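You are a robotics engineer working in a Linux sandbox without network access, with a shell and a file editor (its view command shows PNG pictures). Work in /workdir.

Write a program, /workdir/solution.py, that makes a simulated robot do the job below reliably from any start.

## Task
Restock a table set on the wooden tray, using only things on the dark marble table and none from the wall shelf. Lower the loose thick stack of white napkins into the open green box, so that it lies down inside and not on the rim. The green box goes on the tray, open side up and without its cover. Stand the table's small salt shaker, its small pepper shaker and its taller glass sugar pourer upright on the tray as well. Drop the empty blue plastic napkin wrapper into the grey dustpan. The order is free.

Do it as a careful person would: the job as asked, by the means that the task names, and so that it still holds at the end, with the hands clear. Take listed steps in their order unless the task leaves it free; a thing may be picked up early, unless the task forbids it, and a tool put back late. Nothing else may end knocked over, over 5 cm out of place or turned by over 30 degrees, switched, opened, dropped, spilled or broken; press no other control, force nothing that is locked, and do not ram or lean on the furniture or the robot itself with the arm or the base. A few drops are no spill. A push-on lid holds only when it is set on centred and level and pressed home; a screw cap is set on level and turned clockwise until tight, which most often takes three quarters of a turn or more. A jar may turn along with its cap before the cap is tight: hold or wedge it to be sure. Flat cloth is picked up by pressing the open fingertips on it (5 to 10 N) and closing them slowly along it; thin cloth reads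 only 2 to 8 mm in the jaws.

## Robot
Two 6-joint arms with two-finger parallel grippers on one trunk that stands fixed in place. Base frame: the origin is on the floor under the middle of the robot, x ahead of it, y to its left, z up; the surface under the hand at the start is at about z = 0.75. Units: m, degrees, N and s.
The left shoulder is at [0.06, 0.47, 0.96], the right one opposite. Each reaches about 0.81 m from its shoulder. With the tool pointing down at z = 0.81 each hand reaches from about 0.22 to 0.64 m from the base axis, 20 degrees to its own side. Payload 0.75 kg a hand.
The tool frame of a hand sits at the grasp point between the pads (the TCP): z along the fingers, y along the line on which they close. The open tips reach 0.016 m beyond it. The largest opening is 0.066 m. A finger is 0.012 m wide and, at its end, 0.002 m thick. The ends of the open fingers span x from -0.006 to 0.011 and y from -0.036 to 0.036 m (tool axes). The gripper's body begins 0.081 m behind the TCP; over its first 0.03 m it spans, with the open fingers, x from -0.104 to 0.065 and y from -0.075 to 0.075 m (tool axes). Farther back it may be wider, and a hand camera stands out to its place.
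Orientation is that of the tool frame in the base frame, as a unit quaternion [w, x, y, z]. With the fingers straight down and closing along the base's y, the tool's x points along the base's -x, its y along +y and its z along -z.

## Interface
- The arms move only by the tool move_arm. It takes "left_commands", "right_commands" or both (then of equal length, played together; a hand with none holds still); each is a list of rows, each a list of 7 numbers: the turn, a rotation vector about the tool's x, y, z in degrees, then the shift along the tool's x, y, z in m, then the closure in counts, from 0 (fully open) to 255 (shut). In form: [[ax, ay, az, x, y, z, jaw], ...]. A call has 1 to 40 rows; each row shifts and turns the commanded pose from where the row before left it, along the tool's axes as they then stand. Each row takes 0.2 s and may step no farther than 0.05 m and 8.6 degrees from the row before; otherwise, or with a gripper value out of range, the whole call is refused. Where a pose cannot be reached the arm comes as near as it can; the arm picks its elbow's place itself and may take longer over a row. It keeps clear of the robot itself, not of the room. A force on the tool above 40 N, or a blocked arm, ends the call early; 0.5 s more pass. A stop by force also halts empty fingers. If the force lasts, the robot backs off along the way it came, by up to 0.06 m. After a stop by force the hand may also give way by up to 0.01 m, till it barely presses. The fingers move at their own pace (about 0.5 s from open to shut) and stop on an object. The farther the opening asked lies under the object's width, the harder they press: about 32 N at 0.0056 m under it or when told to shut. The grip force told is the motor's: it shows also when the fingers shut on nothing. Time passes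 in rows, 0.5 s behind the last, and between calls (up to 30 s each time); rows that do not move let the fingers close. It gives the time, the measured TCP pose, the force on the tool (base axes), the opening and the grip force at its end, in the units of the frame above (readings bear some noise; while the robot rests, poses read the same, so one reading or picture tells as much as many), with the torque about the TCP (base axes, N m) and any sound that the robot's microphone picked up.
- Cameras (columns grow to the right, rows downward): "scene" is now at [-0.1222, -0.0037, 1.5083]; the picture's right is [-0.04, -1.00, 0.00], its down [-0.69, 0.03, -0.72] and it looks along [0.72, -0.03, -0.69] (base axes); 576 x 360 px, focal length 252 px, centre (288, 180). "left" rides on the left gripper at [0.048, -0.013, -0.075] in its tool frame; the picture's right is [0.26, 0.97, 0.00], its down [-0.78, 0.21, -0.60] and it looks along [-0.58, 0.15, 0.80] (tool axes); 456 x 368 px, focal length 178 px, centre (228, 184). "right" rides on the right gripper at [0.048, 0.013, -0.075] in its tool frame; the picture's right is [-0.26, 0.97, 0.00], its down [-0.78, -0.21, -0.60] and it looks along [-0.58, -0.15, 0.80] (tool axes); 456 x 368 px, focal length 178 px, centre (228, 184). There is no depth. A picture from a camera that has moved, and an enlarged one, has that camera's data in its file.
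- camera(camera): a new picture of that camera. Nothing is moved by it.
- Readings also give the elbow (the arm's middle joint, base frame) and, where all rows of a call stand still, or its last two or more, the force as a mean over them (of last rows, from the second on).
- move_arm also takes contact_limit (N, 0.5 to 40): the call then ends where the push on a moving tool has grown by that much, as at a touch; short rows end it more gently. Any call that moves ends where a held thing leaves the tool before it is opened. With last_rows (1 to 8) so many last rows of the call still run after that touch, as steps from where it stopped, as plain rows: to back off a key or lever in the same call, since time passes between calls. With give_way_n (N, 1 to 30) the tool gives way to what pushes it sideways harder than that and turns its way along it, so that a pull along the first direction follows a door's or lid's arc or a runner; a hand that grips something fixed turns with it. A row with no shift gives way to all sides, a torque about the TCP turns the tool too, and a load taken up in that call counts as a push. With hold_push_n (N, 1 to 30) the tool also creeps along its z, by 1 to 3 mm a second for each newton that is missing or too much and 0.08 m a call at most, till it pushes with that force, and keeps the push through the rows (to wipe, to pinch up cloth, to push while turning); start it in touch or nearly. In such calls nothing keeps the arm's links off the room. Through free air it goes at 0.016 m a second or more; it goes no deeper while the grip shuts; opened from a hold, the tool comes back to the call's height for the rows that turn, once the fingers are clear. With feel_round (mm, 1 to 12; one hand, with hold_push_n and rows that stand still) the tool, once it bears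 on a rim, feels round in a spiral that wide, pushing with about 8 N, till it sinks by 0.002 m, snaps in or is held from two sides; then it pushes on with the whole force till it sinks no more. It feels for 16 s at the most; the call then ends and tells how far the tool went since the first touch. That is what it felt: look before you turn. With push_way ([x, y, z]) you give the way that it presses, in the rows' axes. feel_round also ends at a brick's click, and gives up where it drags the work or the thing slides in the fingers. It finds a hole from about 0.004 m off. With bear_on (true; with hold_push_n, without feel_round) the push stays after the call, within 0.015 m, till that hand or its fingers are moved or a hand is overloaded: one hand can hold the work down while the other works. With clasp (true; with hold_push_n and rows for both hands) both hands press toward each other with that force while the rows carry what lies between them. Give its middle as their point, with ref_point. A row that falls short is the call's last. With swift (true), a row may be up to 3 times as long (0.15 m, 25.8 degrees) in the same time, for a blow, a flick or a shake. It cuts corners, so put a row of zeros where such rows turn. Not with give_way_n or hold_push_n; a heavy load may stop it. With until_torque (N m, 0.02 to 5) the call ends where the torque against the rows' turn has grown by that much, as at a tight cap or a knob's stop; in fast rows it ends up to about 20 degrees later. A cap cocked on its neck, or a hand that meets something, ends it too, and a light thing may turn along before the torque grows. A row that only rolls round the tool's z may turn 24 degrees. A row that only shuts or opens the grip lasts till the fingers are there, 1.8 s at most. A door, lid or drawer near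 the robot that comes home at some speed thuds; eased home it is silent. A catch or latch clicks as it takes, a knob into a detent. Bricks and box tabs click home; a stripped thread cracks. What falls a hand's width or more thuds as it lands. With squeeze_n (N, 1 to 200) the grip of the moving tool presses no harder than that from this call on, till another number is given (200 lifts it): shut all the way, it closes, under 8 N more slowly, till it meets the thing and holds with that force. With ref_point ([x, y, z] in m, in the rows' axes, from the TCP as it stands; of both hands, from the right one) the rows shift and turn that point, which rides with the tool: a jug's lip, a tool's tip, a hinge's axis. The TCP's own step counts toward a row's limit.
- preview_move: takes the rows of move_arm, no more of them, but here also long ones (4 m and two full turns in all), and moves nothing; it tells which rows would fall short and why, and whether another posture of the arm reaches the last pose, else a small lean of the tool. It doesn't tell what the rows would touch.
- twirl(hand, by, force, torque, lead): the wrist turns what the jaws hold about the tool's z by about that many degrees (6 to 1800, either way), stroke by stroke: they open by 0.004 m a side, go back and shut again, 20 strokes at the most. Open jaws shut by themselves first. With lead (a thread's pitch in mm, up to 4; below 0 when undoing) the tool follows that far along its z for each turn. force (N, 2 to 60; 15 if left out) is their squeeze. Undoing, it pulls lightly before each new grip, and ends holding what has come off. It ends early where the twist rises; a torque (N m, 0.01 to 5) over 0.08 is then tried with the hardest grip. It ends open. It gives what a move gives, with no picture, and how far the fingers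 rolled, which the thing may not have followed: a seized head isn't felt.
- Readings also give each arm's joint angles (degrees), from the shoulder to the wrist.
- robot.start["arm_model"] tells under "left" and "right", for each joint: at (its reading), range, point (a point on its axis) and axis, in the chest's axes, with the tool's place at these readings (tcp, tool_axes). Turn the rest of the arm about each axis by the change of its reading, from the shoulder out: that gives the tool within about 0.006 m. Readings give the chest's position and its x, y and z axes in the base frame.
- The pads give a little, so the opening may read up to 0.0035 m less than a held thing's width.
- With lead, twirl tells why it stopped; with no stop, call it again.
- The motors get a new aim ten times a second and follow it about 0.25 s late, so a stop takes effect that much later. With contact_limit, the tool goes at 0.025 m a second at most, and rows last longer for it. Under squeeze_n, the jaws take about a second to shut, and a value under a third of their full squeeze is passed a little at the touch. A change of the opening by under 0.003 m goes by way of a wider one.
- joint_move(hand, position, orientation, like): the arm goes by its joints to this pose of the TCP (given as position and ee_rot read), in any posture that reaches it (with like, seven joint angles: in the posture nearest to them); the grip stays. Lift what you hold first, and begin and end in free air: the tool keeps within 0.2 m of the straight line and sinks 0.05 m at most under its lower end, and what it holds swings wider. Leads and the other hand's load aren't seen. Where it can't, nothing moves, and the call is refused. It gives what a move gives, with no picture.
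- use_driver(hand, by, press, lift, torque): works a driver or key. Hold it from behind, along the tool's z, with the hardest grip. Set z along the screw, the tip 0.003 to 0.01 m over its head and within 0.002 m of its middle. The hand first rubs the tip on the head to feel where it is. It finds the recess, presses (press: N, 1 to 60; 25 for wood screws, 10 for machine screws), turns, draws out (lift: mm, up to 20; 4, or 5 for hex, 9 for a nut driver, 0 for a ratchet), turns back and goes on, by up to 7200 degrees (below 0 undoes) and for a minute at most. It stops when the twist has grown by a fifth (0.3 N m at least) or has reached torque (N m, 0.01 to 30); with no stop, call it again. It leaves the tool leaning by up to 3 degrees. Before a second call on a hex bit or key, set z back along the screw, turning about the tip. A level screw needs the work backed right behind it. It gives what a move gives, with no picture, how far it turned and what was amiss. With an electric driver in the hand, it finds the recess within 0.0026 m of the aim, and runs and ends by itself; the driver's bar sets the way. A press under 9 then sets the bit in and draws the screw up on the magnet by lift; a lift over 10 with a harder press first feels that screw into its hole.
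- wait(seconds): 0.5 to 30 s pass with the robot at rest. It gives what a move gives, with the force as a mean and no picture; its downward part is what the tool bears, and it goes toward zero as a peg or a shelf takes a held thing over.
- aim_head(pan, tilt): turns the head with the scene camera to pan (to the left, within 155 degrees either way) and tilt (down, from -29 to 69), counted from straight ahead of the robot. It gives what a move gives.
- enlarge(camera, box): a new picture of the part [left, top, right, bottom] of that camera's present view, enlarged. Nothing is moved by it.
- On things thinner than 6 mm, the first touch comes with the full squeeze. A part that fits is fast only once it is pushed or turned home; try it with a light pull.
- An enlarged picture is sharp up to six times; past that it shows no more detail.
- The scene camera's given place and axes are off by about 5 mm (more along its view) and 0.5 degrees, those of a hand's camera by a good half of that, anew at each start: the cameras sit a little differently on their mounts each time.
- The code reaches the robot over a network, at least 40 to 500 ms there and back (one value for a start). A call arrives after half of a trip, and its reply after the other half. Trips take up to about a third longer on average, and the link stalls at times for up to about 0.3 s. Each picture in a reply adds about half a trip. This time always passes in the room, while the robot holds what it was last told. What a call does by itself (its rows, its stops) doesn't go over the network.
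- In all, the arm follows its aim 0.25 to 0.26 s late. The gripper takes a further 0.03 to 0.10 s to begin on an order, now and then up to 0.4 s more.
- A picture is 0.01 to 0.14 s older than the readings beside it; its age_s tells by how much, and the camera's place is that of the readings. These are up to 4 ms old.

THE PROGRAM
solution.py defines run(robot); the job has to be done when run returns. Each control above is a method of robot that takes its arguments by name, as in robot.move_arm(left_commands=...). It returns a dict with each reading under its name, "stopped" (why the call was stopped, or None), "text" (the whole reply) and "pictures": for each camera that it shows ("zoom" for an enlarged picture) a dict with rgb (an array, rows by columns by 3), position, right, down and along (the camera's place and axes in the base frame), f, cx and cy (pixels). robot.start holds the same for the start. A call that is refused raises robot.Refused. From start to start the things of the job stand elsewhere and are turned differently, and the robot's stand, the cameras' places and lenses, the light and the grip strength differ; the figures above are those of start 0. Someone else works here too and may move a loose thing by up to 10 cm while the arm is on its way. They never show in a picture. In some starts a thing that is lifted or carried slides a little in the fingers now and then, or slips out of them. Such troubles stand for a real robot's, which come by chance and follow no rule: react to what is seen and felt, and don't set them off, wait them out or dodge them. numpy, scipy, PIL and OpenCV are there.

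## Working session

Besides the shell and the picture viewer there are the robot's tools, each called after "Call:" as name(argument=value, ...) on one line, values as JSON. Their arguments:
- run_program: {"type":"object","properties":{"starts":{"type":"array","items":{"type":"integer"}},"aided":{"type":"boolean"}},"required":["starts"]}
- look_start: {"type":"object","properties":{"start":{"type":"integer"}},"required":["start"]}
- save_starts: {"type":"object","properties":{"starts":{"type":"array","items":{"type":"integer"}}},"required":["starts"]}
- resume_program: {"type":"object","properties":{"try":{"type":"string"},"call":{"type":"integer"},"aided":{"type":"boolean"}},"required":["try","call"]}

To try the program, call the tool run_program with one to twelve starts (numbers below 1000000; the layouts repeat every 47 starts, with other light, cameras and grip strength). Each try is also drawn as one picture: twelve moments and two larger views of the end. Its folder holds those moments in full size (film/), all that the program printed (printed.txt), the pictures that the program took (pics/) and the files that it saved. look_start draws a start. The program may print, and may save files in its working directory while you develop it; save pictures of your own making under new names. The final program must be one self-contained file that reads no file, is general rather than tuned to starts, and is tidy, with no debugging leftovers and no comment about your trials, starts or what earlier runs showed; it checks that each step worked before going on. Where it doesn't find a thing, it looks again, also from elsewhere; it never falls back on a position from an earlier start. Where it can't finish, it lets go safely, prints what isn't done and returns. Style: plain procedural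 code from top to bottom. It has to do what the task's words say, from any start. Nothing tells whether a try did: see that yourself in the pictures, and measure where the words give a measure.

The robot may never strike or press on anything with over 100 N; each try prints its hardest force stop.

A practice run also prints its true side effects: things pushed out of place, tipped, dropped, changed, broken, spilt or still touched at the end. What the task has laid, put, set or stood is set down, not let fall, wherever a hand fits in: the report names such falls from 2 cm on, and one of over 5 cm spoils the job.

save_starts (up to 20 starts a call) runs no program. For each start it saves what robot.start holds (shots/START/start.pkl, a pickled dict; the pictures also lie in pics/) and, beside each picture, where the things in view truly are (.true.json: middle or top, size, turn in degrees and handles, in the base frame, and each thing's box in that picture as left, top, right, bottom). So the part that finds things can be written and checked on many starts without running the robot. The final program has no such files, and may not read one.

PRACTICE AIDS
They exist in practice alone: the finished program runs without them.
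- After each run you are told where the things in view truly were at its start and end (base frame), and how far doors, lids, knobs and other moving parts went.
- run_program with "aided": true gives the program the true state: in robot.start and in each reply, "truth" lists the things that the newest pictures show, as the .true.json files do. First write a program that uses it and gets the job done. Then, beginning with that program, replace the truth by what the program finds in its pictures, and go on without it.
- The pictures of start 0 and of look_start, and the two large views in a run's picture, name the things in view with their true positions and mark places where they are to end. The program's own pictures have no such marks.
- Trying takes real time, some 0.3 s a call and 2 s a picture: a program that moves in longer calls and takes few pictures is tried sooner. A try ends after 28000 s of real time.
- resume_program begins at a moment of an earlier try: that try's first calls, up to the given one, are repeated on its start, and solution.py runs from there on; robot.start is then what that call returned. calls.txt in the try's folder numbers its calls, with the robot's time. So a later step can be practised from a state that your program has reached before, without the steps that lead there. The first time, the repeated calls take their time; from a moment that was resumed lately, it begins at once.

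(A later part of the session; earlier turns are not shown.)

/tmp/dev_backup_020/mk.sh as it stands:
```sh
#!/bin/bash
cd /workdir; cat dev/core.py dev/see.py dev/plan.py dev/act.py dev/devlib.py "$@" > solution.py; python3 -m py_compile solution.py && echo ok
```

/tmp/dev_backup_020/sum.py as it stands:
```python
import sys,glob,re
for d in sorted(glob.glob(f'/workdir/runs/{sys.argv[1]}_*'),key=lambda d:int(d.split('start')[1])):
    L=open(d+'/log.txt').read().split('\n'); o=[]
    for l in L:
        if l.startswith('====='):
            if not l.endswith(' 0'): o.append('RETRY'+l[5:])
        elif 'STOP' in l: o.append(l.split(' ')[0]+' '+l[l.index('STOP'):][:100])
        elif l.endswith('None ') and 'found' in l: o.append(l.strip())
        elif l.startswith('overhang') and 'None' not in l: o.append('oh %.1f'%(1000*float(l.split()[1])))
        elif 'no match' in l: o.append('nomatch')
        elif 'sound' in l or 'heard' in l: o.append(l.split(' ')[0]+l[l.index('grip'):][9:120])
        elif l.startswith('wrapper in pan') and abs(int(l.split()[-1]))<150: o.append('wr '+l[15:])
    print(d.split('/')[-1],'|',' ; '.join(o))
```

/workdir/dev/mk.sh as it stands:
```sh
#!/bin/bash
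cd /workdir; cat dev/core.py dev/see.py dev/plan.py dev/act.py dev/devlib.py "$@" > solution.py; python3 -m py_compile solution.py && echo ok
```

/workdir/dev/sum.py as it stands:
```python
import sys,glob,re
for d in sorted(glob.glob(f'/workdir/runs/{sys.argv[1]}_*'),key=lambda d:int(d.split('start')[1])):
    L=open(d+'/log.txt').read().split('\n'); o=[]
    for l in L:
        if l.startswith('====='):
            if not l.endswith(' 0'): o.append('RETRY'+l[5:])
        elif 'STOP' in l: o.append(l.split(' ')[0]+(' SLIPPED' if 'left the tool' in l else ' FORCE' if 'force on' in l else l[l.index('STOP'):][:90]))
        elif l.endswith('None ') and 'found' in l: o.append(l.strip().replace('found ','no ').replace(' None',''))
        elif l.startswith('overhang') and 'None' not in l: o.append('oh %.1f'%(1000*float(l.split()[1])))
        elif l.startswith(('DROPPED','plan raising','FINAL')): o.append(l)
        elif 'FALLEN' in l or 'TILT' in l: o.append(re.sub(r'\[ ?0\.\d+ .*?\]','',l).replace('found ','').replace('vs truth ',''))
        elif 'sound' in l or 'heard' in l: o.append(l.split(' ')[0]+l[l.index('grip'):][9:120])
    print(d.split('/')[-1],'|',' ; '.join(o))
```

```bash
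cd /workdir; sed -n 1240,1601p solution.py
```

```text
    """Open the jaws and draw the hand back and up."""
    set_jaws(hand, opening, 4)
    p, R = tool_pose(hand)
    away = UP - R[:, 2]
    move(hand, p + back * away / np.linalg.norm(away), R, step=0.015)


def hold_as(hand, name, held):
    """Note that a thing is in a hand, in that pose."""
    things.pop(name, None)
    ring = footprint(name, np.zeros(3), 0)
    arms[hand]["load"] = held[0] + np.r_[ring, ring + UP * SOLIDS[name][0][5]] @ held[1].T


def leave(hand, name, held):
    """Note that a held thing now stands under the hand."""
    at, axes = tool_pose(hand)
    things[name] = {"p": floor_under(at + axes @ held[0]), "yaw": yaw_of(axes @ held[1])}
    arms[hand]["load"] = NOTHING


def carry(hand, goal, holder):
    """Take a held thing to the tool pose `goal()` over its holder, even if that is moved. Says if it got there."""
    lowest = tool_pose(hand)[0][2] + 0.03
    for _ in range(4):
        stopped = travel(hand, *goal(), 0.025, lowest)
        if not holding(hand):
            return False
        before = things[holder]["p"]
        if not stopped and (not glance(holder) or np.linalg.norm(things[holder]["p"] - before) < 0.012):
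            return holding(hand)
    return False


def set_down(hand, p, R):
    """Lower the tool to a pose and a little beyond it, till what it holds bears on something. Says if it got down."""
    for allowed in (0.002, 0.012, 0.012):
        stopped = move(hand, p - UP * 0.003, R, step=0.005)
        bears = stopped or arms[hand]["force"][2] > 15
        if tool_pose(hand)[0][2] - p[2] < (0.012 if bears else allowed):
            return holding(hand)
        if bears:
            break
    return False


def release(hand):
    """Lower whatever a hand may still hold straight down, and let go of it."""
    p, R = tool_pose(hand)
    if len(arms[hand]["load"]):
        set_down(hand, p - UP * ((p + arms[hand]["load"] @ R.T)[:, 2].min() - TABLE), R)
        arms[hand]["load"] = NOTHING
    if arms[hand]["jaw"]:
        let_go(hand, FULL_OPENING)


def put_back(hand, p, R):
    """Set down what the hand still holds where it was picked up."""
    if holding(hand):
        travel(hand, p + UP * 0.03, R, 0.025, tool_pose(hand)[0][2] + 0.01)
        set_down(hand, p, R)


def put_on_tray(hand, name, held, spot, turn, opening):
    """Carry a gripped thing to a spot on the tray, turned so far from the tray's own heading, and set it down."""
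    def over(height):
        return tool_for((on_tray(*spot) + UP * height, rot_z(things["tray"]["yaw"] + turn)), held)

    start = tool_pose(hand)
    state["set down"].discard(name)
    hold_as(hand, name, held)
    arrived = carry(hand, lambda: over(0.062), "tray")
    if arrived:
        move(hand, *over(0.045), step=0.012, within=0.002)
    if arrived and holding(hand) and set_down(hand, *over(0)):
        state["set down"].add(name)
    else:
        put_back(hand, *start)
    leave(hand, name, held)
    let_go(hand, opening)


# --------------------------------------------------------------- the wrapper
def wrapper_in_pan():
    pan = things["dustpan"]
    x, y, _ = (things["wrapper"]["p"] - pan["p"]) @ rot_z(pan["yaw"])
    return -0.04 < x < 0.055 and abs(y) < 0.05


def over_dustpan(hand, offset, R):
    """Take the wrapper to just over the dustpan, leaning the hand out if that is far. Says whether it got there."""
    glance("dustpan")
    pan = things["dustpan"]
    p = pan["p"] + 0.002 * heading(pan["yaw"]) + offset
    axis = np.cross(heading(bearing(hand, p)), UP)
    tilts = [from_vector(axis * lean) @ R for lean in np.radians(np.arange(0, 41, 4))]
    R = next((tilted for tilted in tilts if strain(hand, p + UP * 0.1, tilted) < 4), tilts[-1])
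    if strain(hand, p + UP * 0.045, R) > 10 or all(move(hand, p + UP * 0.1, R, step=0.02) for _ in range(2)):
        return False
    move(hand, p + UP * 0.045, R, step=0.012)
    return True


def drop_wrapper(attempt):
    """Pinch the wrapper up from the table and let it fall into the dustpan."""
    hand, wrapper = "left", things["wrapper"]
    take_over(hand)
    offset, turn = (([-0.024, 0.022, 0], -5), ([-0.055, 0.005, 0], 80))[attempt % 2]
    offset = rot_z(wrapper["yaw"]) @ offset + UP * 0.018
    p, R = wrapper["p"] + offset, pointing(wrap(wrapper["yaw"] + np.radians(turn) + 0.7, np.pi) - 0.7)
    if travel(hand, p + UP * 0.1, R, opening=FULL_OPENING) or not unmoved("wrapper", 0.025):
        return
    if move(hand, p + UP * 0.05, R, within=0.003) or not unmoved("wrapper", 0.025):
        return
    move(hand, p, R, step=0.008)
    if grip(hand, 0.0003, 0.03, 10) and not move(hand, p + UP * 0.1, R, step=0.015):
        if not over_dustpan(hand, offset, R) and arms[hand]["opening"] > 0.0002:
            travel(hand, p + UP * 0.02, R, 0.02, p[2] + 0.1)
    things["wrapper"]["p"] = floor_under(tool_pose(hand)[0] - offset)
    let_go(hand, FULL_OPENING, 0.12)
    park(hand)


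# ------------------------------------------------------ shakers and the pourer
def stand_jar(name):
    """Take a shaker or the pourer by its cap and stand it on the tray."""
    hand, spot = "right", jar_spot(name)
    take_over(hand)
    effort, lean, yaw, end_yaw = plan_jar(hand, name, on_tray(*spot))
    p, R = jar_grip(name, things[name]["p"], yaw, lean)
    if effort > 25 or travel(hand, p - 0.1 * R[:, 2], R, opening=FULL_OPENING) or not unmoved(name):
        return
    p, R = jar_grip(name, things[name]["p"], yaw, lean)
    if move(hand, p - 0.045 * R[:, 2], R, step=0.015, within=0.003) or not unmoved(name):
        return
    p, R = jar_grip(name, things[name]["p"], yaw, lean)
    move(hand, p - 0.038 * R[:, 2], R, within=0.002)
    width = 2 * JARS[name][1, 0]
    if move(hand, p, R, step=0.008, within=0.003) or not grip(hand, width - 0.008, width + 0.01):
        return let_go(hand, FULL_OPENING)
    foot, axes = in_tool(hand, (things[name]["p"], rot_z(yaw)))
    turn = end_yaw - things["tray"]["yaw"]
    put_on_tray(hand, name, (foot * [1, 0, 1], axes), spot, turn, min(width + 0.02, FULL_OPENING))


def raise_jar(name):
    """Pinch a fallen jar's cap lightly and draw it up till the jar hangs upright, then set it down."""
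    effort, hand, R = plan_raising(name)
    take_over(hand)
    width = 2 * JARS[name][1, 0]
    opening = min(width + 0.022, FULL_OPENING)
    arc = raising(name, R)
    if effort > 25 or travel(hand, arc[0][0] - 0.08 * R[:, 2], R, opening=opening):
        return
    hand_view(hand)
    move(hand, arc[0][0] - 0.04 * R[:, 2], R, step=0.015, within=0.002)
    if not move(hand, *arc[0], step=0.005) and grip(hand, width - 0.008, width + 0.012, 12, LIGHT_SQUEEZE[name]):
        top = arc[-1][0] + UP * 0.003
        if not follow(hand, arc[1:]) and not move(hand, top + UP * 0.009, R, step=0.004) and set_down(hand, top, R):
            things[name] = {"p": floor_under(top), "yaw": 0}
            state["set down"].add(name)
    let_go(hand, opening)


# ----------------------------------------------------------------- the stack
def stack_lies_in_box():
    """Look into the box. Says whether the napkins lie down inside it."""
    view = head_view(things["box"]["p"] + UP * 0.04, 0.11)
    state["overhang"] = overhang(view)
    if state["overhang"] is None:
        return False
    things.pop("stack", None)
    return state["overhang"] < 0


def pinch_stack(hand, roll, yaw):
    """Pinch the stack's edge between its side and its top. Returns its pose in the hand, or None."""
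    def pinch(opening, back, up):
        along = nearest_quarter(things["stack"]["yaw"], yaw)
        return edge_grip(things["stack"]["p"] - heading(along) * back + UP * up, along, roll, opening)

    if travel(hand, *pinch(PINCH_OPEN, 0.018, 0.05), opening=PINCH_OPEN) or not unmoved("stack"):
        return None
    if move(hand, *pinch(PINCH_OPEN, 0.018, 0.016), step=0.015, within=0.002) or not unmoved("stack"):
        return None
    if not any(move(hand, *pinch(PINCH_OPEN, back, 0.003), step=0.005) for back in (0.018, 0)):
        move(hand, *pinch(PINCH_TOUCH, 0, 0), step=0.002, opening=PINCH_TOUCH)
        if grip(hand, 0.012, 0.03):
            return in_tool(hand, (things["stack"]["p"], rot_z(nearest_quarter(things["stack"]["yaw"], yaw))))
    return let_go(hand, PINCH_OPEN)


def measure_stack(hand, held):
    """The held stack's pose in the hand, from its bright top in the hand's camera and its outline in the head's.

    The box is looked at, too."""
    near = hand_view(hand)
    at, axes = tool_pose(hand)
    R = axes @ held[1]
    middle = at + axes @ held[0] + 0.017 * R[:, 2]
    far = head_view(middle - UP * 0.03, 0.13, loads=False)
    shape = BLOCKS["stack"][0] - UP * 0.017
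    top, grey = shape[1::2], colours(near).mean(0)
    white = np.percentile(sample(grey, project(near, middle + top * [0.6, 0.6, 1] @ R.T)), 70)
    middle, R, score = fit_outline([(near, ramp(grey / white, 0.6, 0.9), top), (far, tint(far, "stack"), shape)],
                                   middle, R, np.array([0.008] * 3 + [0.15] * 3), 0.015)
    find("box", hide(far, middle + 1.08 * shape @ R.T))
    return in_tool(hand, (middle - 0.017 * R[:, 2], R)) if score > 0.4 else held


def lower_stack():
    """Pinch the stack by an edge and lower it into the box, far end first."""
    def dipped(gap, height):
        return tool_for(stack_in_box(nearest_quarter(things["box"]["yaw"], state["dip"]), gap, height), held)

    hand = "left"
    take_over(hand)
    effort, roll, yaw, state["dip"] = plan_stack()
    held = pinch_stack(hand, roll, yaw) if effort < 25 else None
    if held is None:
        return
    shift(hand, way_out(hand) + UP * 0.004, step=0.008)
    start = tool_pose(hand)
    hold_as(hand, "stack", held)
    ready = False
    if carry(hand, lambda: dipped(0.07, 0.085), "box"):
        held = measure_stack(hand, held)
        for _ in range(3):
            p, R = dipped(0.008, 0.074)
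            move(hand, p, R, step=0.015, within=0.003)
            held = measure_stack(hand, held)
            ready = holding(hand) and np.linalg.norm(dipped(0.008, 0.074)[0] - p) < 0.006
            if ready or not holding(hand):
                break
    if not ready:
        put_back(hand, *start)
        leave(hand, "stack", held)
        return let_go(hand, PINCH_OPEN)
    move(hand, *dipped(0.008, 0.068), step=0.005, within=0.0015)
    for gap, height in ((0.006, 0.023), (-0.002, 0.02), (-0.002, 0.002)):
        if move(hand, *dipped(gap, height), step=0.004):
            break
    leave(hand, "stack", held)
    p, R = tool_pose(hand)
    p = p + R[:, 1] * np.sign(R[2, 1]) * 0.004
    move(hand, p, R, step=0.001, opening=PINCH_TOUCH)
    move(hand, p - 0.09 * R[:, 2], R, step=0.01)


def press_stack():
    """Press the high end of the stack down into the box with the fingertips."""
    hand, box = "left", things["box"]
    take_over(hand)
    yaw = nearest_quarter(box["yaw"], state.get("dip", -np.pi / 2))
    R = pointing(yaw, np.radians(10))
    p = box["p"] - heading(yaw) * 0.034 + UP * 0.052
    if travel(hand, p + UP * 0.06, R, opening=0.03) or not unmoved("box"):
        return
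    move(hand, p + UP * 0.05, R, within=0.002)
    move(hand, p + heading(yaw) * 0.004, R, step=0.005)
    move(hand, p + UP * 0.1 - heading(yaw) * 0.03, R, step=0.015)


# ------------------------------------------------------------------- the box
def box_on_tray():
    tray = things["tray"]
    edge = (footprint("box", things["box"]["p"], things["box"]["yaw"]) - tray["p"]) @ rot_z(tray["yaw"])
    return "box" in state["set down"] and np.all(np.abs(edge[:, :2]) < [0.12, 0.17])


def move_box():
    """Take the box by one wall and set it on the tray."""
    plan = plan_box()
    if plan is None or plan[0] > 30:
        return
    _, hand, side, lean, yaw, spot, turn = plan
    take_over(hand)
    p, R = wall_grip(things["box"]["p"], yaw, side, lean)
    if travel(hand, p + UP * 0.06, R, opening=0.03) or not unmoved("box"):
        return
    if move(hand, p + UP * 0.027, R, step=0.015, within=0.002) or not unmoved("box"):
        return
    yaw = nearest_quarter(things["box"]["yaw"], yaw)
    p, R = wall_grip(things["box"]["p"], yaw, side, lean)
    if move(hand, p, R, step=0.008, within=0.002) or not grip(hand, 0.0006, 0.008):
        return let_go(hand, 0.025)
    put_on_tray(hand, "box", in_tool(hand, (things["box"]["p"], rot_z(yaw))), spot, turn, 0.025)
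    park(hand)


# ------------------------------------------------------------------- the job
# For each thing: what has to be found for it, and the step in words.
STEPS = {
    "wrapper": (("dustpan", "wrapper"), "drop the wrapper into the dustpan"),
    "pourer": (("tray", "pourer"), "stand the sugar pourer on the tray"),
    "salt": (("tray", "salt"), "stand the salt shaker on the tray"),
    "pepper": (("tray", "pepper"), "stand the pepper shaker on the tray"),
    "stack": (("box",), "lay the napkins into the green box"),
    "box": (("tray", "box"), "set the green box on the tray"),
}


def is_done(name):
    if name in JARS:
        return name in state["set down"] and is_on_tray(name)
    return {"wrapper": wrapper_in_pan, "stack": stack_lies_in_box, "box": box_on_tray}[name]()


def work_on(name, attempt):
    """Take the next step that a thing needs."""
    if name == "wrapper":
        drop_wrapper(attempt)
    elif name in JARS and things[name].get("tilt"):
        raise_jar(name)
    elif name in JARS:
        stand_jar(name)
    elif name == "box":
        move_box()
    elif state["overhang"] is not None:
        press_stack()
    elif search("stack"):
        lower_stack()


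def finish(name, attempts):
    """Look, and work on a thing till it is seen to be where it belongs. Says whether it is."""
    for attempt in range(attempts + 1):
        if not all(search(needed) for needed in STEPS[name][0]):
            return False
        if is_done(name):
            return True
        if attempt == attempts:
            return False
        if attempt:
            look_again(name)
        state["untouched"] = False
        try:
            work_on(name, attempt)
        except state["robot"].Refused as refusal:
            print("A move was refused:", refusal)
            for hand in SIDE:
                release(hand)


def run(robot):
    """Look round, then go through the steps till a whole pass finds nothing more to do."""
    begin(robot)
    survey()
    for hand in ("right", "left"):
        take_over(hand)
        calibrate(hand)
    for name in FINDABLE:
        if name not in things:
            search(name)
    for attempts in (5, 3, 2, 0):
        state["untouched"] = True
        missing = [name for name in STEPS if not finish(name, attempts)]
        for hand in SIDE:
            park(hand)
        if state["untouched"]:
            break
    print("Not done: " + "; ".join(STEPS[name][1] for name in missing) if missing else "All done.")
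```

```bash
cd /workdir; python3 - <<'E'
import glob,json,os
from PIL import Image, ImageDraw
d='runs/041_start42/pics'
fs=sorted(glob.glob(d+'/*.png'))
print(len(fs)); print(' '.join(os.path.basename(f)[:-4] for f in fs))
print(open(fs[-1][:-4]+'.json').read()[:600])
E
```

```text
107
000_left 000_right 000_scene 005_scene 006_zoom 007_zoom 008_zoom 009_zoom 010_zoom 011_zoom 014_right 016_right 019_right 023_left 026_left 028_left 029_zoom 031_zoom 035_left 036_zoom 038_left 039_zoom 045_zoom 053_zoom 055_zoom 056_zoom 057_zoom 061_right 063_right 072_right 073_zoom 082_zoom 083_right 085_zoom 087_scene 088_zoom 089_zoom 090_zoom 091_zoom 092_zoom 093_zoom 096_right 099_right 105_right 106_zoom 118_right 119_zoom 120_right 121_right 122_zoom 123_zoom 126_right 129_right 138_right 139_zoom 145_right 146_zoom 147_right 148_right 150_zoom 151_zoom 153_right 155_right 161_right 162_zoom 168_right 169_zoom 170_right 171_zoom 172_zoom 173_zoom 177_left 178_zoom 181_left 182_zoom 191_left 192_zoom 193_left 194_zoom 196_left 197_zoom 205_left 206_zoom 207_zoom 208_zoom 209_left 210_zoom 214_left 215_zoom 217_left 218_zoom 224_left 225_zoom 234_zoom 235_zoom 236_zoom 237_zoom 238_zoom 239_zoom 240_zoom 241_zoom 242_zoom 243_zoom 244_zoom 245_zoom 246_zoom 247_zoom
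{"position": [-0.1277, -0.0001, 1.4994], "right": [-0.001, -1.0, 0.0], "down": [-0.7661, 0.0008, -0.6427], "along": [0.6427, -0.0007, -0.7661], "f": 936.6, "cx": 298.8, "cy": 248.4, "age_s": 0.031}
```

```bash
cd /workdir; python3 - <<'E'
import glob,json,os
from PIL import Image, ImageDraw
d='runs/041_start42/pics/'
names='096_right 099_right 105_right 106_zoom 118_right 119_zoom 120_right 122_zoom 123_zoom 126_right 129_right 139_zoom'.split()
W,H=456,300
im=Image.new('RGB',(W*4,H*3))
for i,n in enumerate(names):
    a=Image.open(d+n+'.png').convert('RGB'); a.thumbnail((W,H))
    ImageDraw.Draw(a).text((4,4),n,fill=(255,255,0))
    im.paste(a,((i%4)*W,(i//4)*H))
im.save('dev/g.png')

# end close-ups
runs=sorted(glob.glob('runs/040_start*')+glob.glob('runs/041_start*'))
W,H=460,260
im=Image.new('RGB',(W*4,H*5))
for i,r in enumerate(runs):
    f=sorted(glob.glob(r+'/film/*.png'))[-1]
    a=Image.open(f).convert('RGB')
    w,h=a.size
    a=a.crop((int(w*.27),int(h*.25),int(w*.67),int(h*.61))).resize((W,H),Image.LANCZOS)
    ImageDraw.Draw(a).text((4,4),r[-7:],fill=(255,255,0))
    im.paste(a,((i%4)*W,(i//4)*H))
im.save('dev/g2.png'); print(w,h)
E
```

```text
640 400
```

View /workdir/dev/g.png

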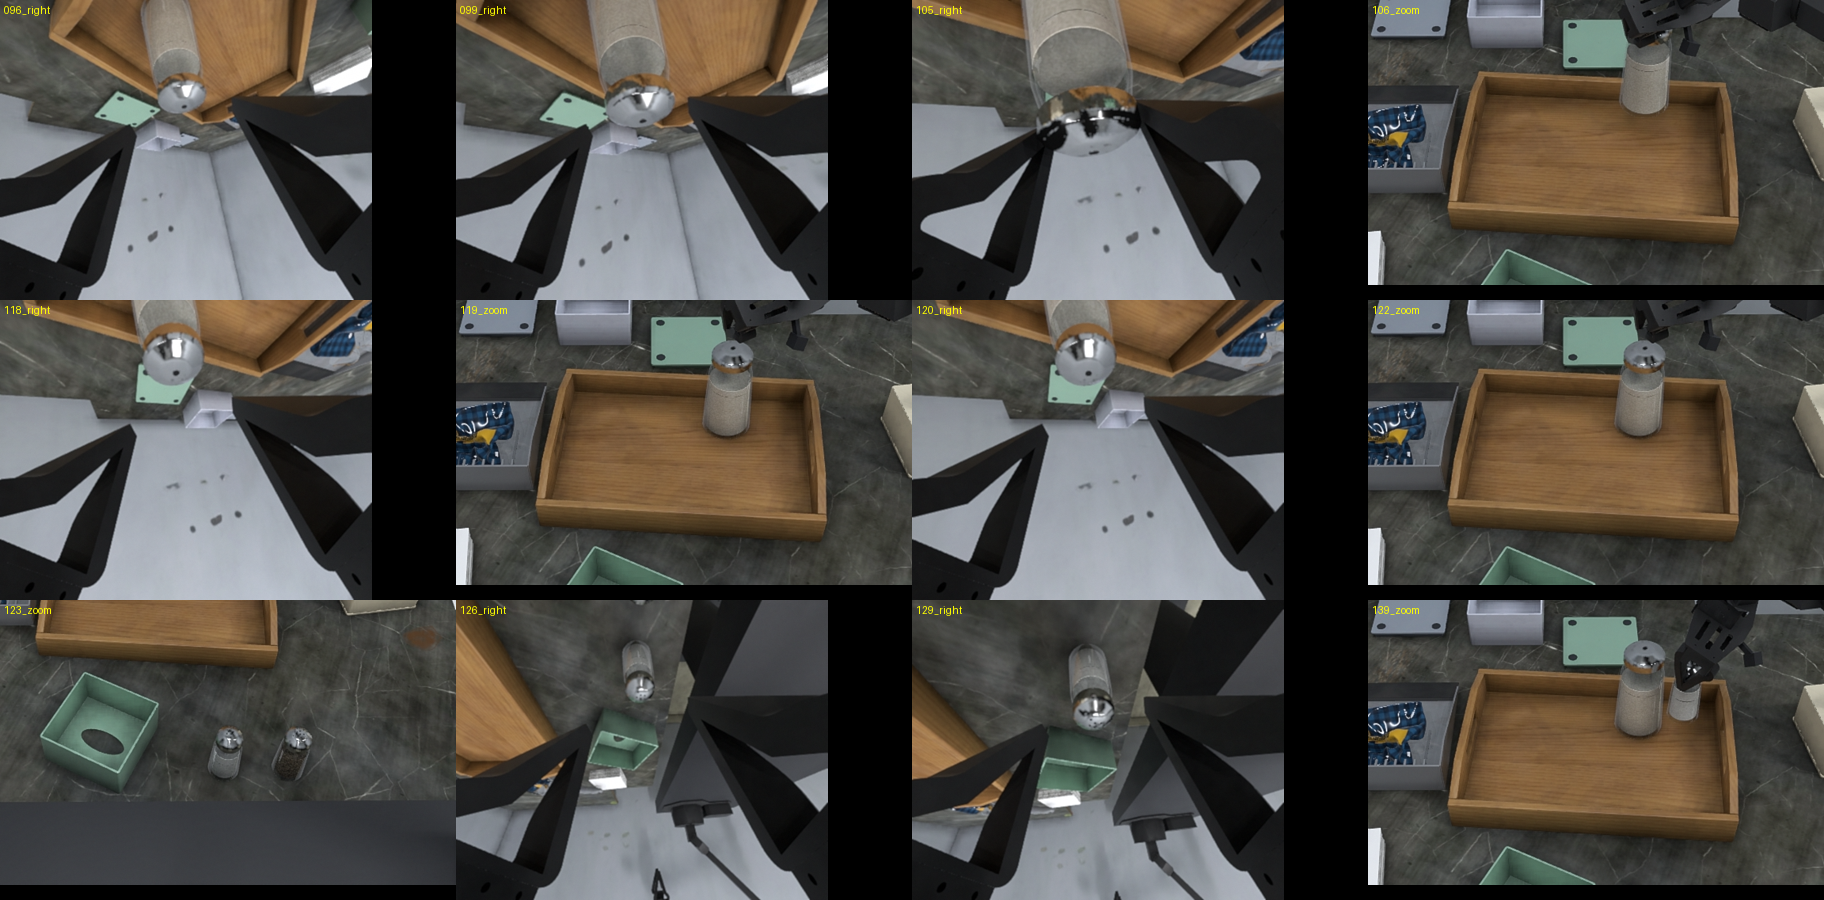

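View /workdir/dev/g2.png

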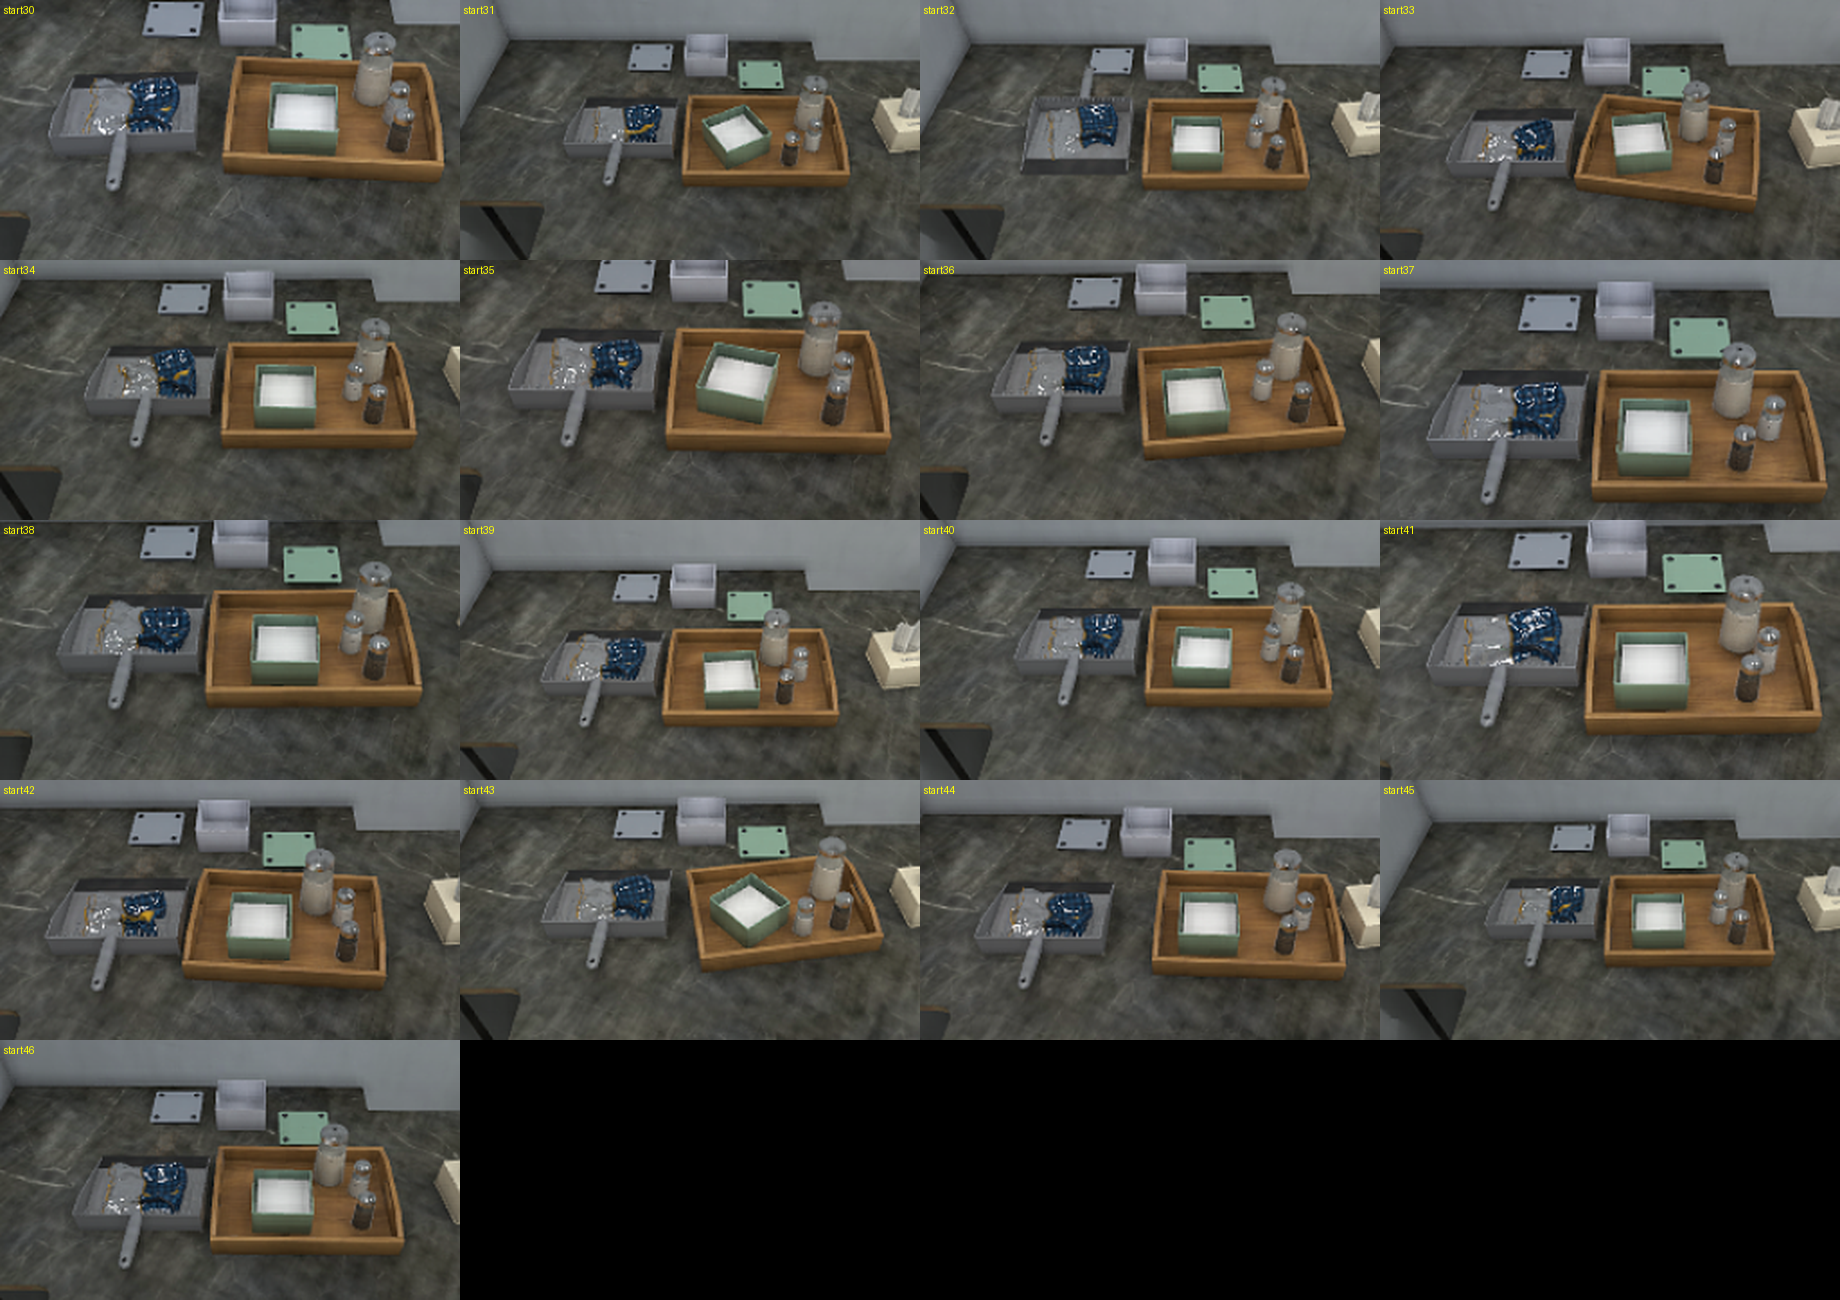

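```bash
cd /workdir; python3 - <<'E'
from PIL import Image, ImageDraw
d='runs/041_start42/pics/'
names='061_right 063_right 072_right 073_zoom 082_zoom 083_right 085_zoom 087_scene'.split()
W,H=456,330
im=Image.new('RGB',(W*4,H*2))
for i,n in enumerate(names):
    a=Image.open(d+n+'.png').convert('RGB'); a.thumbnail((W,H))
    ImageDraw.Draw(a).text((4,4),n,fill=(255,255,0))
    im.paste(a,((i%4)*W,(i//4)*H))
im.save('dev/g.png')
E
bash dev/mk.sh; wc -l solution.py
```

```text
ok
1691 solution.py
```

View /workdir/dev/g.png

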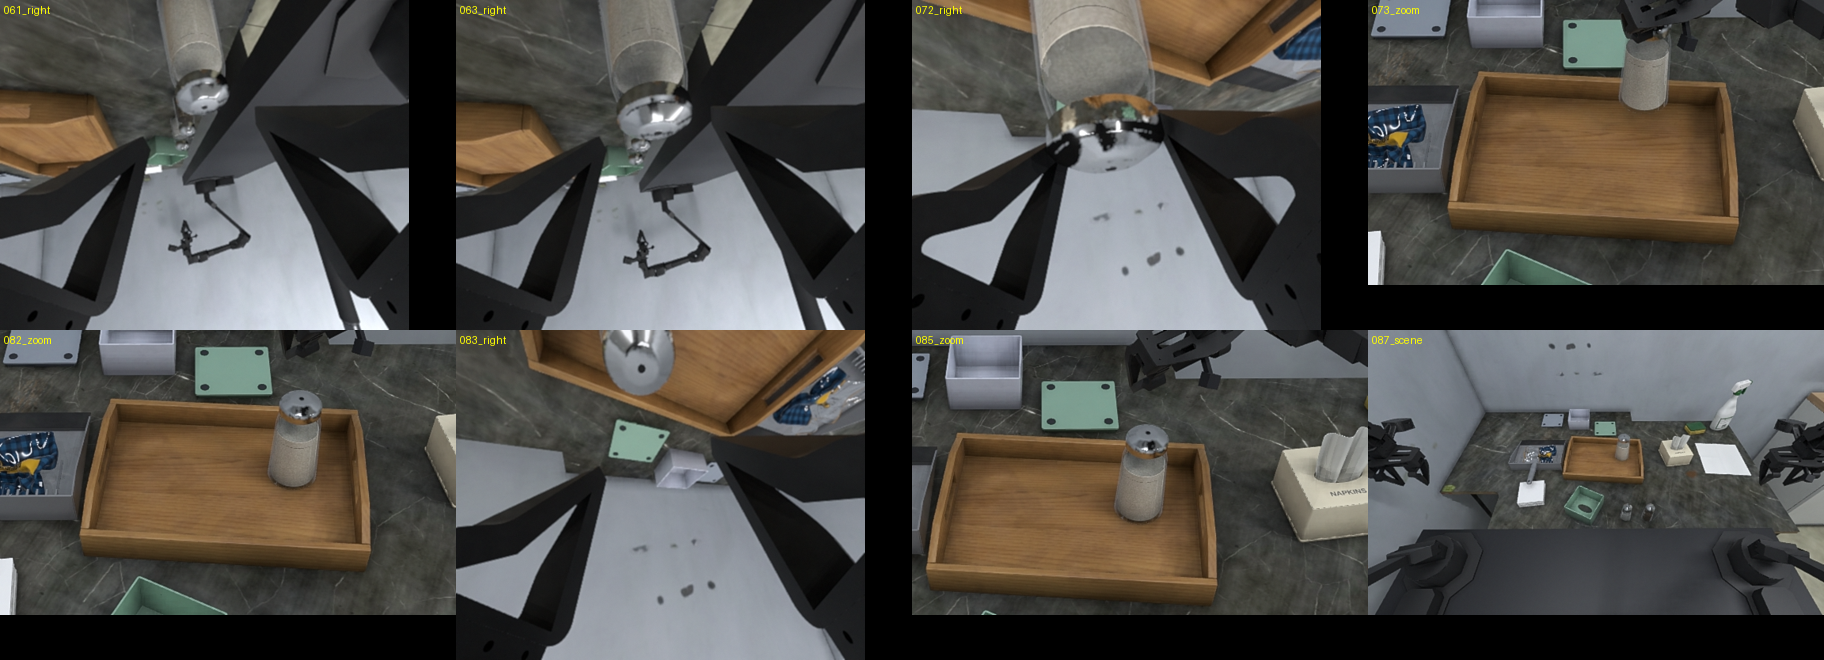

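Call:
run_program(starts=[42], aided=true)

```text
start 42: the program ran to its end; ended at 304 s after 195 calls; force stops 1, the hardest at 40 N; side effects: none; picture: runs/042_start42/film.png
truly, at the start (base frame, m): napkin stack middle [0.37, 0.28, 0.767]; spare napkin box top [0.303, 0.05, 0.753], turned 63.0 degrees; spare napkin box middle [0.303, 0.05, 0.78], turned 63.0 degrees; tray top [0.571, -0.036, 0.759], turned -94.0 degrees; salt shaker middle [0.264, -0.114, 0.794], turned -104.0 degrees; pepper shaker middle [0.263, -0.2, 0.794], turned -143.0 degrees; sugar pourer middle [0.277, -0.361, 0.817], turned -115.0 degrees; napkin wrapper middle [0.533, 0.521, 0.763]; dustpan top [0.6, 0.29, 0.755], turned 0.0 degrees; wooden tray middle [0.571, -0.036, 0.781], turned -94.0 degrees; dustpan middle [0.562, 0.29, 0.782], turned 0.0 degrees; standing paper napkin middle [0.599, -0.39, 0.84], its own corners [[0.598, -0.358, 0.79], [0.603, -0.422, 0.79], [0.605, -0.432, 0.888], [0.592, -0.348, 0.888]], 8% lying open
truly, at the end (base frame, m): napkin stack middle [0.567, 0.027, 0.778]; spare napkin box top [0.566, 0.026, 0.762], turned 101.0 degrees; spare napkin box middle [0.566, 0.026, 0.789], turned 101.0 degrees; salt shaker middle [0.565, -0.147, 0.803], turned -147.0 degrees; pepper shaker middle [0.505, -0.09, 0.803], turned 100.0 degrees; sugar pourer middle [0.627, -0.102, 0.826], turned 166.0 degrees; napkin wrapper middle [0.6, 0.285, 0.773]; dustpan top [0.6, 0.29, 0.755], turned 0.0 degrees
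All done.
```

```bash
cd /workdir; python3 dev/sum.py 042 | cut -c1-260; grep -n -i -B8 -A6 "force" runs/042_start42/log.txt | cut -c1-240 | head -80; cat dev/devlib.py | head -90
```

```text
042_start42 | [59] FORCE ; oh -7.3 ; FINAL ; oh -6.2
65-[50] found pourer hand [ 0.279 -0.361  0.75 ] 0 s=0.60 vs truth [ 2. -0.]
66-[51] t=101.0 r p=[ 0.2891 -0.3813  0.9016] err=[ 0.3 -0.1 -0.4] rot=0.1 F=[ 3. -1.  6.] open=0.066 grip=0.0 
67-[52] t=102.7 r p=[ 0.2789 -0.3573  0.8736] err=[0.5 1.8 0.6] rot=0.4 F=[ 4. -2.  7.] open=0.066 grip=0.1 
68-[53] t=105.0 r p=[ 0.2781 -0.3571  0.8729] jaws F=[ 4. -2.  8.] open=0.0524 grip=27.0 
69-[55] t=112.0 r p=[ 0.6432 -0.0971  0.9403] err=[ 3.3  2.5 -3.6] rot=0.6 F=[6. 4. 3.] open=0.0516 grip=25.0 
70-locate right surprise [ 0.7 -1.8  0.1] [-0. -0.  0.] sd [0.9 1.3 1.3]
71-[57] found tray head [ 0.576 -0.04   0.75 ] -4 s=0.93 vs truth [ 5. -4.] -0.2
72-[58] t=114.8 r p=[ 0.6384 -0.0998  0.9123] err=[ -1.2  -0.4 -14.6] rot=1.2 F=[30. 20. -3.] open=0.0516 grip=24.9 
73:[59] t=116.0 r p=[ 0.6386 -0.1009  0.9105] err=[ -1.   -1.5 -16.4] rot=1.3 F=[-2. -2. -2.] open=0.0516 grip=25.3 STOP stopped in row 2 (right hand): the force on the tool passed its limit at 40 N (the readings are from after the
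74-[60] t=118.1 r p=[ 0.6394 -0.0981  0.8821] err=[-0.2  1.3  3.3] rot=0.2 F=[10.  5.  7.] open=0.0516 grip=24.9 
75-[61] t=120.0 r p=[ 0.6384 -0.0982  0.8784] jaws F=[7. 4. 7.] open=0.0657 grip=0.1 
76-[62] t=122.0 r p=[ 0.6115 -0.1141  0.9542] err=[-0.7  0.6 -8.7] rot=0.9 F=[22. 15. -0.] open=0.0657 grip=0.1 
77-locate right surprise [1.4 0.4 0.8] [-0.1  0.3 -0.2] sd [0.7 1.4 1.1]
78-[64] found tray head [ 0.577 -0.04   0.75 ] -4 s=0.88 vs truth [ 6. -4.] -0.2
79-locate right surprise [0.4 0.  0.3] [-0.   0.1 -0.1] sd [0.7 1.4 1.1]
import pickle
np.set_printoptions(precision=4,suppress=True,linewidth=250)
LOG=open('log.txt','w'); DEV={'n':-1,'truth':{},'t':0}
def log(*a):
    print(*[np.round(x,1) if isinstance(x,np.ndarray) and x.size and np.abs(x).max()>1.5 else x for x in a],file=LOG); LOG.flush()
def devnote(r):
    DEV['n']+=1; DEV['t']=r.get('time',DEV['t'])
    if 'left_position' in r: DEV['r']=r
    for t in r.get('truth',[]): DEV['truth'][t['name']+('_top' if 'top' in t else '')]=t
    return r
def devmove(h,p,R,stopped):
    at,ax=tool_pose(h); a=arms[h]
    e='jaws' if p is None else f"err={np.round(1000*(at-p),1)} rot={np.degrees(np.linalg.norm(to_vector(ax@R.T))):.1f}"
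    snd=[l for l in DEV['r']['text'].split('\n') if 'sound' in l or 'heard' in l]
    log(f"[{DEV['n']}] t={DEV['t']} {h[0]} p={at} {e} F={np.round(a['force'],0)} open={a['opening']} grip={a['grip']}",('STOP '+stopped[:110]) if stopped else '',*snd)
def T(name): return DEV['truth'][name]
def tlog(name): DEV['truth'] and log('   ',{k:v for k,v in T(name).items() if k not in('box','size')})
rad=np.radians
NAME={'stack':'napkin stack','box':'spare napkin box','tray':'tray_top','dustpan':'dustpan_top','wrapper':'napkin wrapper','pourer':'sugar pourer','salt':'salt shaker','pepper':'pepper shaker'}
def devsave(tag,view):
    import copy
    keep=lambda v:{k:x for k,x in v.items() if k not in TINTS and k not in('colours','light') and isinstance(k,str)}
    with open('views.pkl','ab') as f:
        pickle.dump(dict(tag=tag,n=DEV['n'],views=[keep(v) for v in (view if isinstance(view,list) else [view])],truth=dict(DEV['truth']),things=copy.deepcopy(things),colour=state['table colour'],tool={h:tool_pose(h) for h in arms},opening={h:arms[h]['opening'] for h in arms}),f)
def tpos(name):
    t=DEV['truth'].get(NAME.get(name))
    return None if t is None else np.array(t.get('centre',t.get('top')))
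def devfound(name,f,view):
    t=DEV['truth'].get(NAME.get(name)); e=''
    if f and t:
        d=(f['p']-tpos(name))*[1,1,0]
        if name=='box' and 'off' not in DEV: DEV['off']=d
        e=f"vs truth {(d[:2]*1000).round(0)}"
        if t.get('tilt'): e+=f" TILT {t['tilt']} z {tpos(name)[2]}"
        if f.get('tilt'): e+=' FALLEN'
        if 'yaw' in t and name in BLOCKS: e+=f" {np.degrees(wrap(f['yaw']-rad(t['yaw']+90*(name=='tray')),BLOCKS[name][1])):.1f}"
    log(f"[{DEV['n']}] found",name,'hand' if 'table' in view else 'head',f and f"{f['p'].round(3)} {np.degrees(f['yaw']):.0f} s={f['score']:.2f}",e)
    if view['rgb'].shape[1]<1000: devsave('spot '+name,view)
def devshot(tag,p):
    devsave(tag,close_view(p+UP*.03,.16))
def devstack(tag):
    if not DEV['truth']: return
    devsave('stack '+tag,close_view(things['box']['p']+UP*.05,.12) if tag!='gripped' else close_view(things['stack']['p'],.12)); s=T('napkin stack'); b=T('spare napkin box')
    log('>>',tag,'stack-box',((np.array(s['centre'])-b['centre'])*1000).round(),'top',s['top_z'],'box',b['centre'],b['yaw'],b['tilt'],'open',arms['left']['opening'],arms['left']['force'].round())
def devair(hand,held,views,middle,R,score):
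    at,axes=tool_pose(hand); e=''
    if DEV['truth']:
        t=T('napkin stack'); e=f"c err {((middle-t['centre']-DEV['off'])*1000).round(1)}"
    log('>> air',f'{score:.2f}','open',arms[hand]['opening'],'turn',np.degrees(to_vector((axes@held[1]).T@R)).round(1),'shift',((axes@held[1]).T@(middle-.017*R[:,2]-at-axes@held[0])*1000).round(1),e)
    devsave('air',views)
def devend():
    devsave('end',close_view(np.array([.5,.1,.76]),.33))
_begin=begin
def begin(robot):
    for h in SIDE:
        if h not in robot.start.get('pictures',{}):
            robot.start.update({k:v for k,v in robot.move_arm(**{h+'_commands':[[0]*7]*4}).items() if k!='pictures'})
            robot.start.setdefault('pictures',{})[h]=robot.camera(camera=h)['pictures'][h]
    _begin(robot)
```

```bash
cd /workdir; cat runs/041_start42/pics/083_right.json; echo; cat runs/041_start42/pics/118_right.json; echo; cat > solution.py <<'E'
def run(robot):
    s = robot.start
    print(s.get("stopped"))
    print({k: s[k] for k in s if k.startswith("right_")})
    print([(t["name"], t.get("centre"), t.get("tilt")) for t in s.get("truth", []) if "pourer" in t["name"]])
    print([l for l in s["text"].split("\n") if "sound" in l or "heard" in l])
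E
```

```text
{"position": [0.5239, -0.1645, 1.0231], "right": [-0.4413, 0.8935, 0.0836], "down": [0.3725, 0.0976, 0.9228], "along": [0.8164, 0.4384, -0.3759], "f": 177.5, "cx": 228.0, "cy": 184.0, "age_s": 0.019}
{"position": [0.5305, -0.1471, 0.987], "right": [-0.3998, 0.9105, 0.1061], "down": [0.2545, -0.001, 0.9671], "along": [0.8806, 0.4136, -0.2313], "f": 177.5, "cx": 228.0, "cy": 184.0, "age_s": 0.021}
```

Call:
resume_program(try="041_start42", call=60, aided=true)

```text
start 42: the program ran to its end; ended at 119 s after 0 calls; force stops 1, the hardest at 40 N; side effects: sugar is still touched; picture: runs/043_start42/film.png
truly, at the start (base frame, m): napkin stack middle [0.37, 0.28, 0.767]; spare napkin box top [0.303, 0.05, 0.753], turned 63.0 degrees; spare napkin box middle [0.303, 0.05, 0.78], turned 63.0 degrees; tray top [0.571, -0.036, 0.759], turned -94.0 degrees; salt shaker middle [0.264, -0.114, 0.794], turned -104.0 degrees; pepper shaker middle [0.263, -0.2, 0.794], turned -143.0 degrees; sugar pourer middle [0.277, -0.361, 0.817], turned -115.0 degrees; napkin wrapper middle [0.533, 0.521, 0.763]; dustpan top [0.6, 0.29, 0.755], turned 0.0 degrees; wooden tray middle [0.571, -0.036, 0.781], turned -94.0 degrees; dustpan middle [0.562, 0.29, 0.782], turned 0.0 degrees; standing paper napkin middle [0.599, -0.39, 0.84], its own corners [[0.598, -0.358, 0.79], [0.603, -0.422, 0.79], [0.605, -0.432, 0.888], [0.592, -0.348, 0.888]], 8% lying open
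truly, at the end (base frame, m): napkin stack middle [0.37, 0.28, 0.767]; spare napkin box top [0.303, 0.05, 0.753], turned 63.0 degrees; spare napkin box middle [0.303, 0.05, 0.78], turned 63.0 degrees; tray top [0.571, -0.036, 0.759], turned -94.0 degrees; salt shaker middle [0.264, -0.114, 0.794], turned -104.0 degrees; pepper shaker middle [0.263, -0.2, 0.794], turned -143.0 degrees; sugar pourer middle [0.627, -0.103, 0.856], turned 163.0 degrees; napkin wrapper middle [0.599, 0.28, 0.77]; dustpan top [0.6, 0.29, 0.755], turned 0.0 degrees; wooden tray middle [0.571, -0.036, 0.781], turned -94.0 degrees; spare napkin box base middle [0.82, -0.05, 0.757], turned -90.0 degrees; standing paper napkin middle [0.599, -0.39, 0.84], its own corners [[0.598, -0.358, 0.79], [0.603, -0.422, 0.79], [0.605, -0.432, 0.888], [0.592, -0.348, 0.888]], 8% lying open; full napkin box middle [0.6, -0.39, 0.785], turned -82.0 degrees; full napkin box base middle [0.6, -0.39, 0.757], turned -82.0 degrees; napkin box middle [0.88, 0.1, 0.78], turned -90.0 degrees; dustpan middle [0.562, 0.29, 0.782], turned 0.0 degrees
stopped in row 2 (right hand): the force on the tool passed its limit at 40 N (the readings are from after the stop); the commanded pose is now the measured one
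{'right_position': [0.6326, -0.0946, 0.9107], 'right_ee_rot': [0.316, -0.294, 0.899, 0.071], 'right_contact_force': [-14.2, -9.6, -5.2], 'right_moment': [0.26, -0.4, 0.04], 'right_opening': 0.053, 'right_grasp_force': 27.8, 'right_joint angles': [33.8, 49.0, 0.0, 49.2, -2.7, 44.1, -1.1], 'right_elbow': [0.2807, -0.3227, 1.1101]}
[('sugar pourer', [0.627, -0.103, 0.856], 2)]
[]
```

Call:
resume_program(try="041_start42", call=61, aided=true)

```text
start 42: the program ran to its end; ended at 121 s after 0 calls; force stops 2, the hardest at 40 N; side effects: sugar is still touched; picture: runs/044_start42/film.png
truly, at the start (base frame, m): napkin stack middle [0.37, 0.28, 0.767]; spare napkin box top [0.303, 0.05, 0.753], turned 63.0 degrees; spare napkin box middle [0.303, 0.05, 0.78], turned 63.0 degrees; tray top [0.571, -0.036, 0.759], turned -94.0 degrees; salt shaker middle [0.264, -0.114, 0.794], turned -104.0 degrees; pepper shaker middle [0.263, -0.2, 0.794], turned -143.0 degrees; sugar pourer middle [0.277, -0.361, 0.817], turned -115.0 degrees; napkin wrapper middle [0.533, 0.521, 0.763]; dustpan top [0.6, 0.29, 0.755], turned 0.0 degrees; wooden tray middle [0.571, -0.036, 0.781], turned -94.0 degrees; dustpan middle [0.562, 0.29, 0.782], turned 0.0 degrees; standing paper napkin middle [0.599, -0.39, 0.84], its own corners [[0.598, -0.358, 0.79], [0.603, -0.422, 0.79], [0.605, -0.432, 0.888], [0.592, -0.348, 0.888]], 8% lying open
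truly, at the end (base frame, m): napkin stack middle [0.37, 0.28, 0.767]; spare napkin box top [0.303, 0.05, 0.753], turned 63.0 degrees; spare napkin box middle [0.303, 0.05, 0.78], turned 63.0 degrees; tray top [0.571, -0.036, 0.759], turned -94.0 degrees; salt shaker middle [0.264, -0.114, 0.794], turned -104.0 degrees; pepper shaker middle [0.263, -0.2, 0.794], turned -143.0 degrees; sugar pourer middle [0.616, -0.111, 0.884], turned 165.0 degrees; napkin wrapper middle [0.599, 0.28, 0.77]; dustpan top [0.6, 0.29, 0.755], turned 0.0 degrees; wooden tray middle [0.571, -0.036, 0.781], turned -94.0 degrees; spare napkin box base middle [0.82, -0.05, 0.757], turned -90.0 degrees; standing paper napkin middle [0.599, -0.39, 0.84], its own corners [[0.598, -0.358, 0.79], [0.603, -0.422, 0.79], [0.605, -0.432, 0.888], [0.592, -0.348, 0.888]], 8% lying open; full napkin box middle [0.6, -0.39, 0.785], turned -82.0 degrees; full napkin box base middle [0.6, -0.39, 0.757], turned -82.0 degrees; napkin box middle [0.88, 0.1, 0.78], turned -90.0 degrees; dustpan middle [0.562, 0.29, 0.782], turned 0.0 degrees
stopped in row 6 (right hand): the force on the tool passed its limit at 40 N (the readings are from after the stop); the commanded pose is now the measured one
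{'right_position': [0.6233, -0.1017, 0.9384], 'right_ee_rot': [0.293, -0.311, 0.901, 0.072], 'right_contact_force': [-28.3, -18.8, -8.2], 'right_moment': [0.28, -0.36, 0.03], 'right_opening': 0.053, 'right_grasp_force': 27.8, 'right_joint angles': [33.2, 46.6, 0.0, 47.4, -0.3, 50.9, -4.8], 'right_elbow': [0.2757, -0.3287, 1.1211]}
[('sugar pourer', [0.616, -0.111, 0.885], 5)]
[]
```

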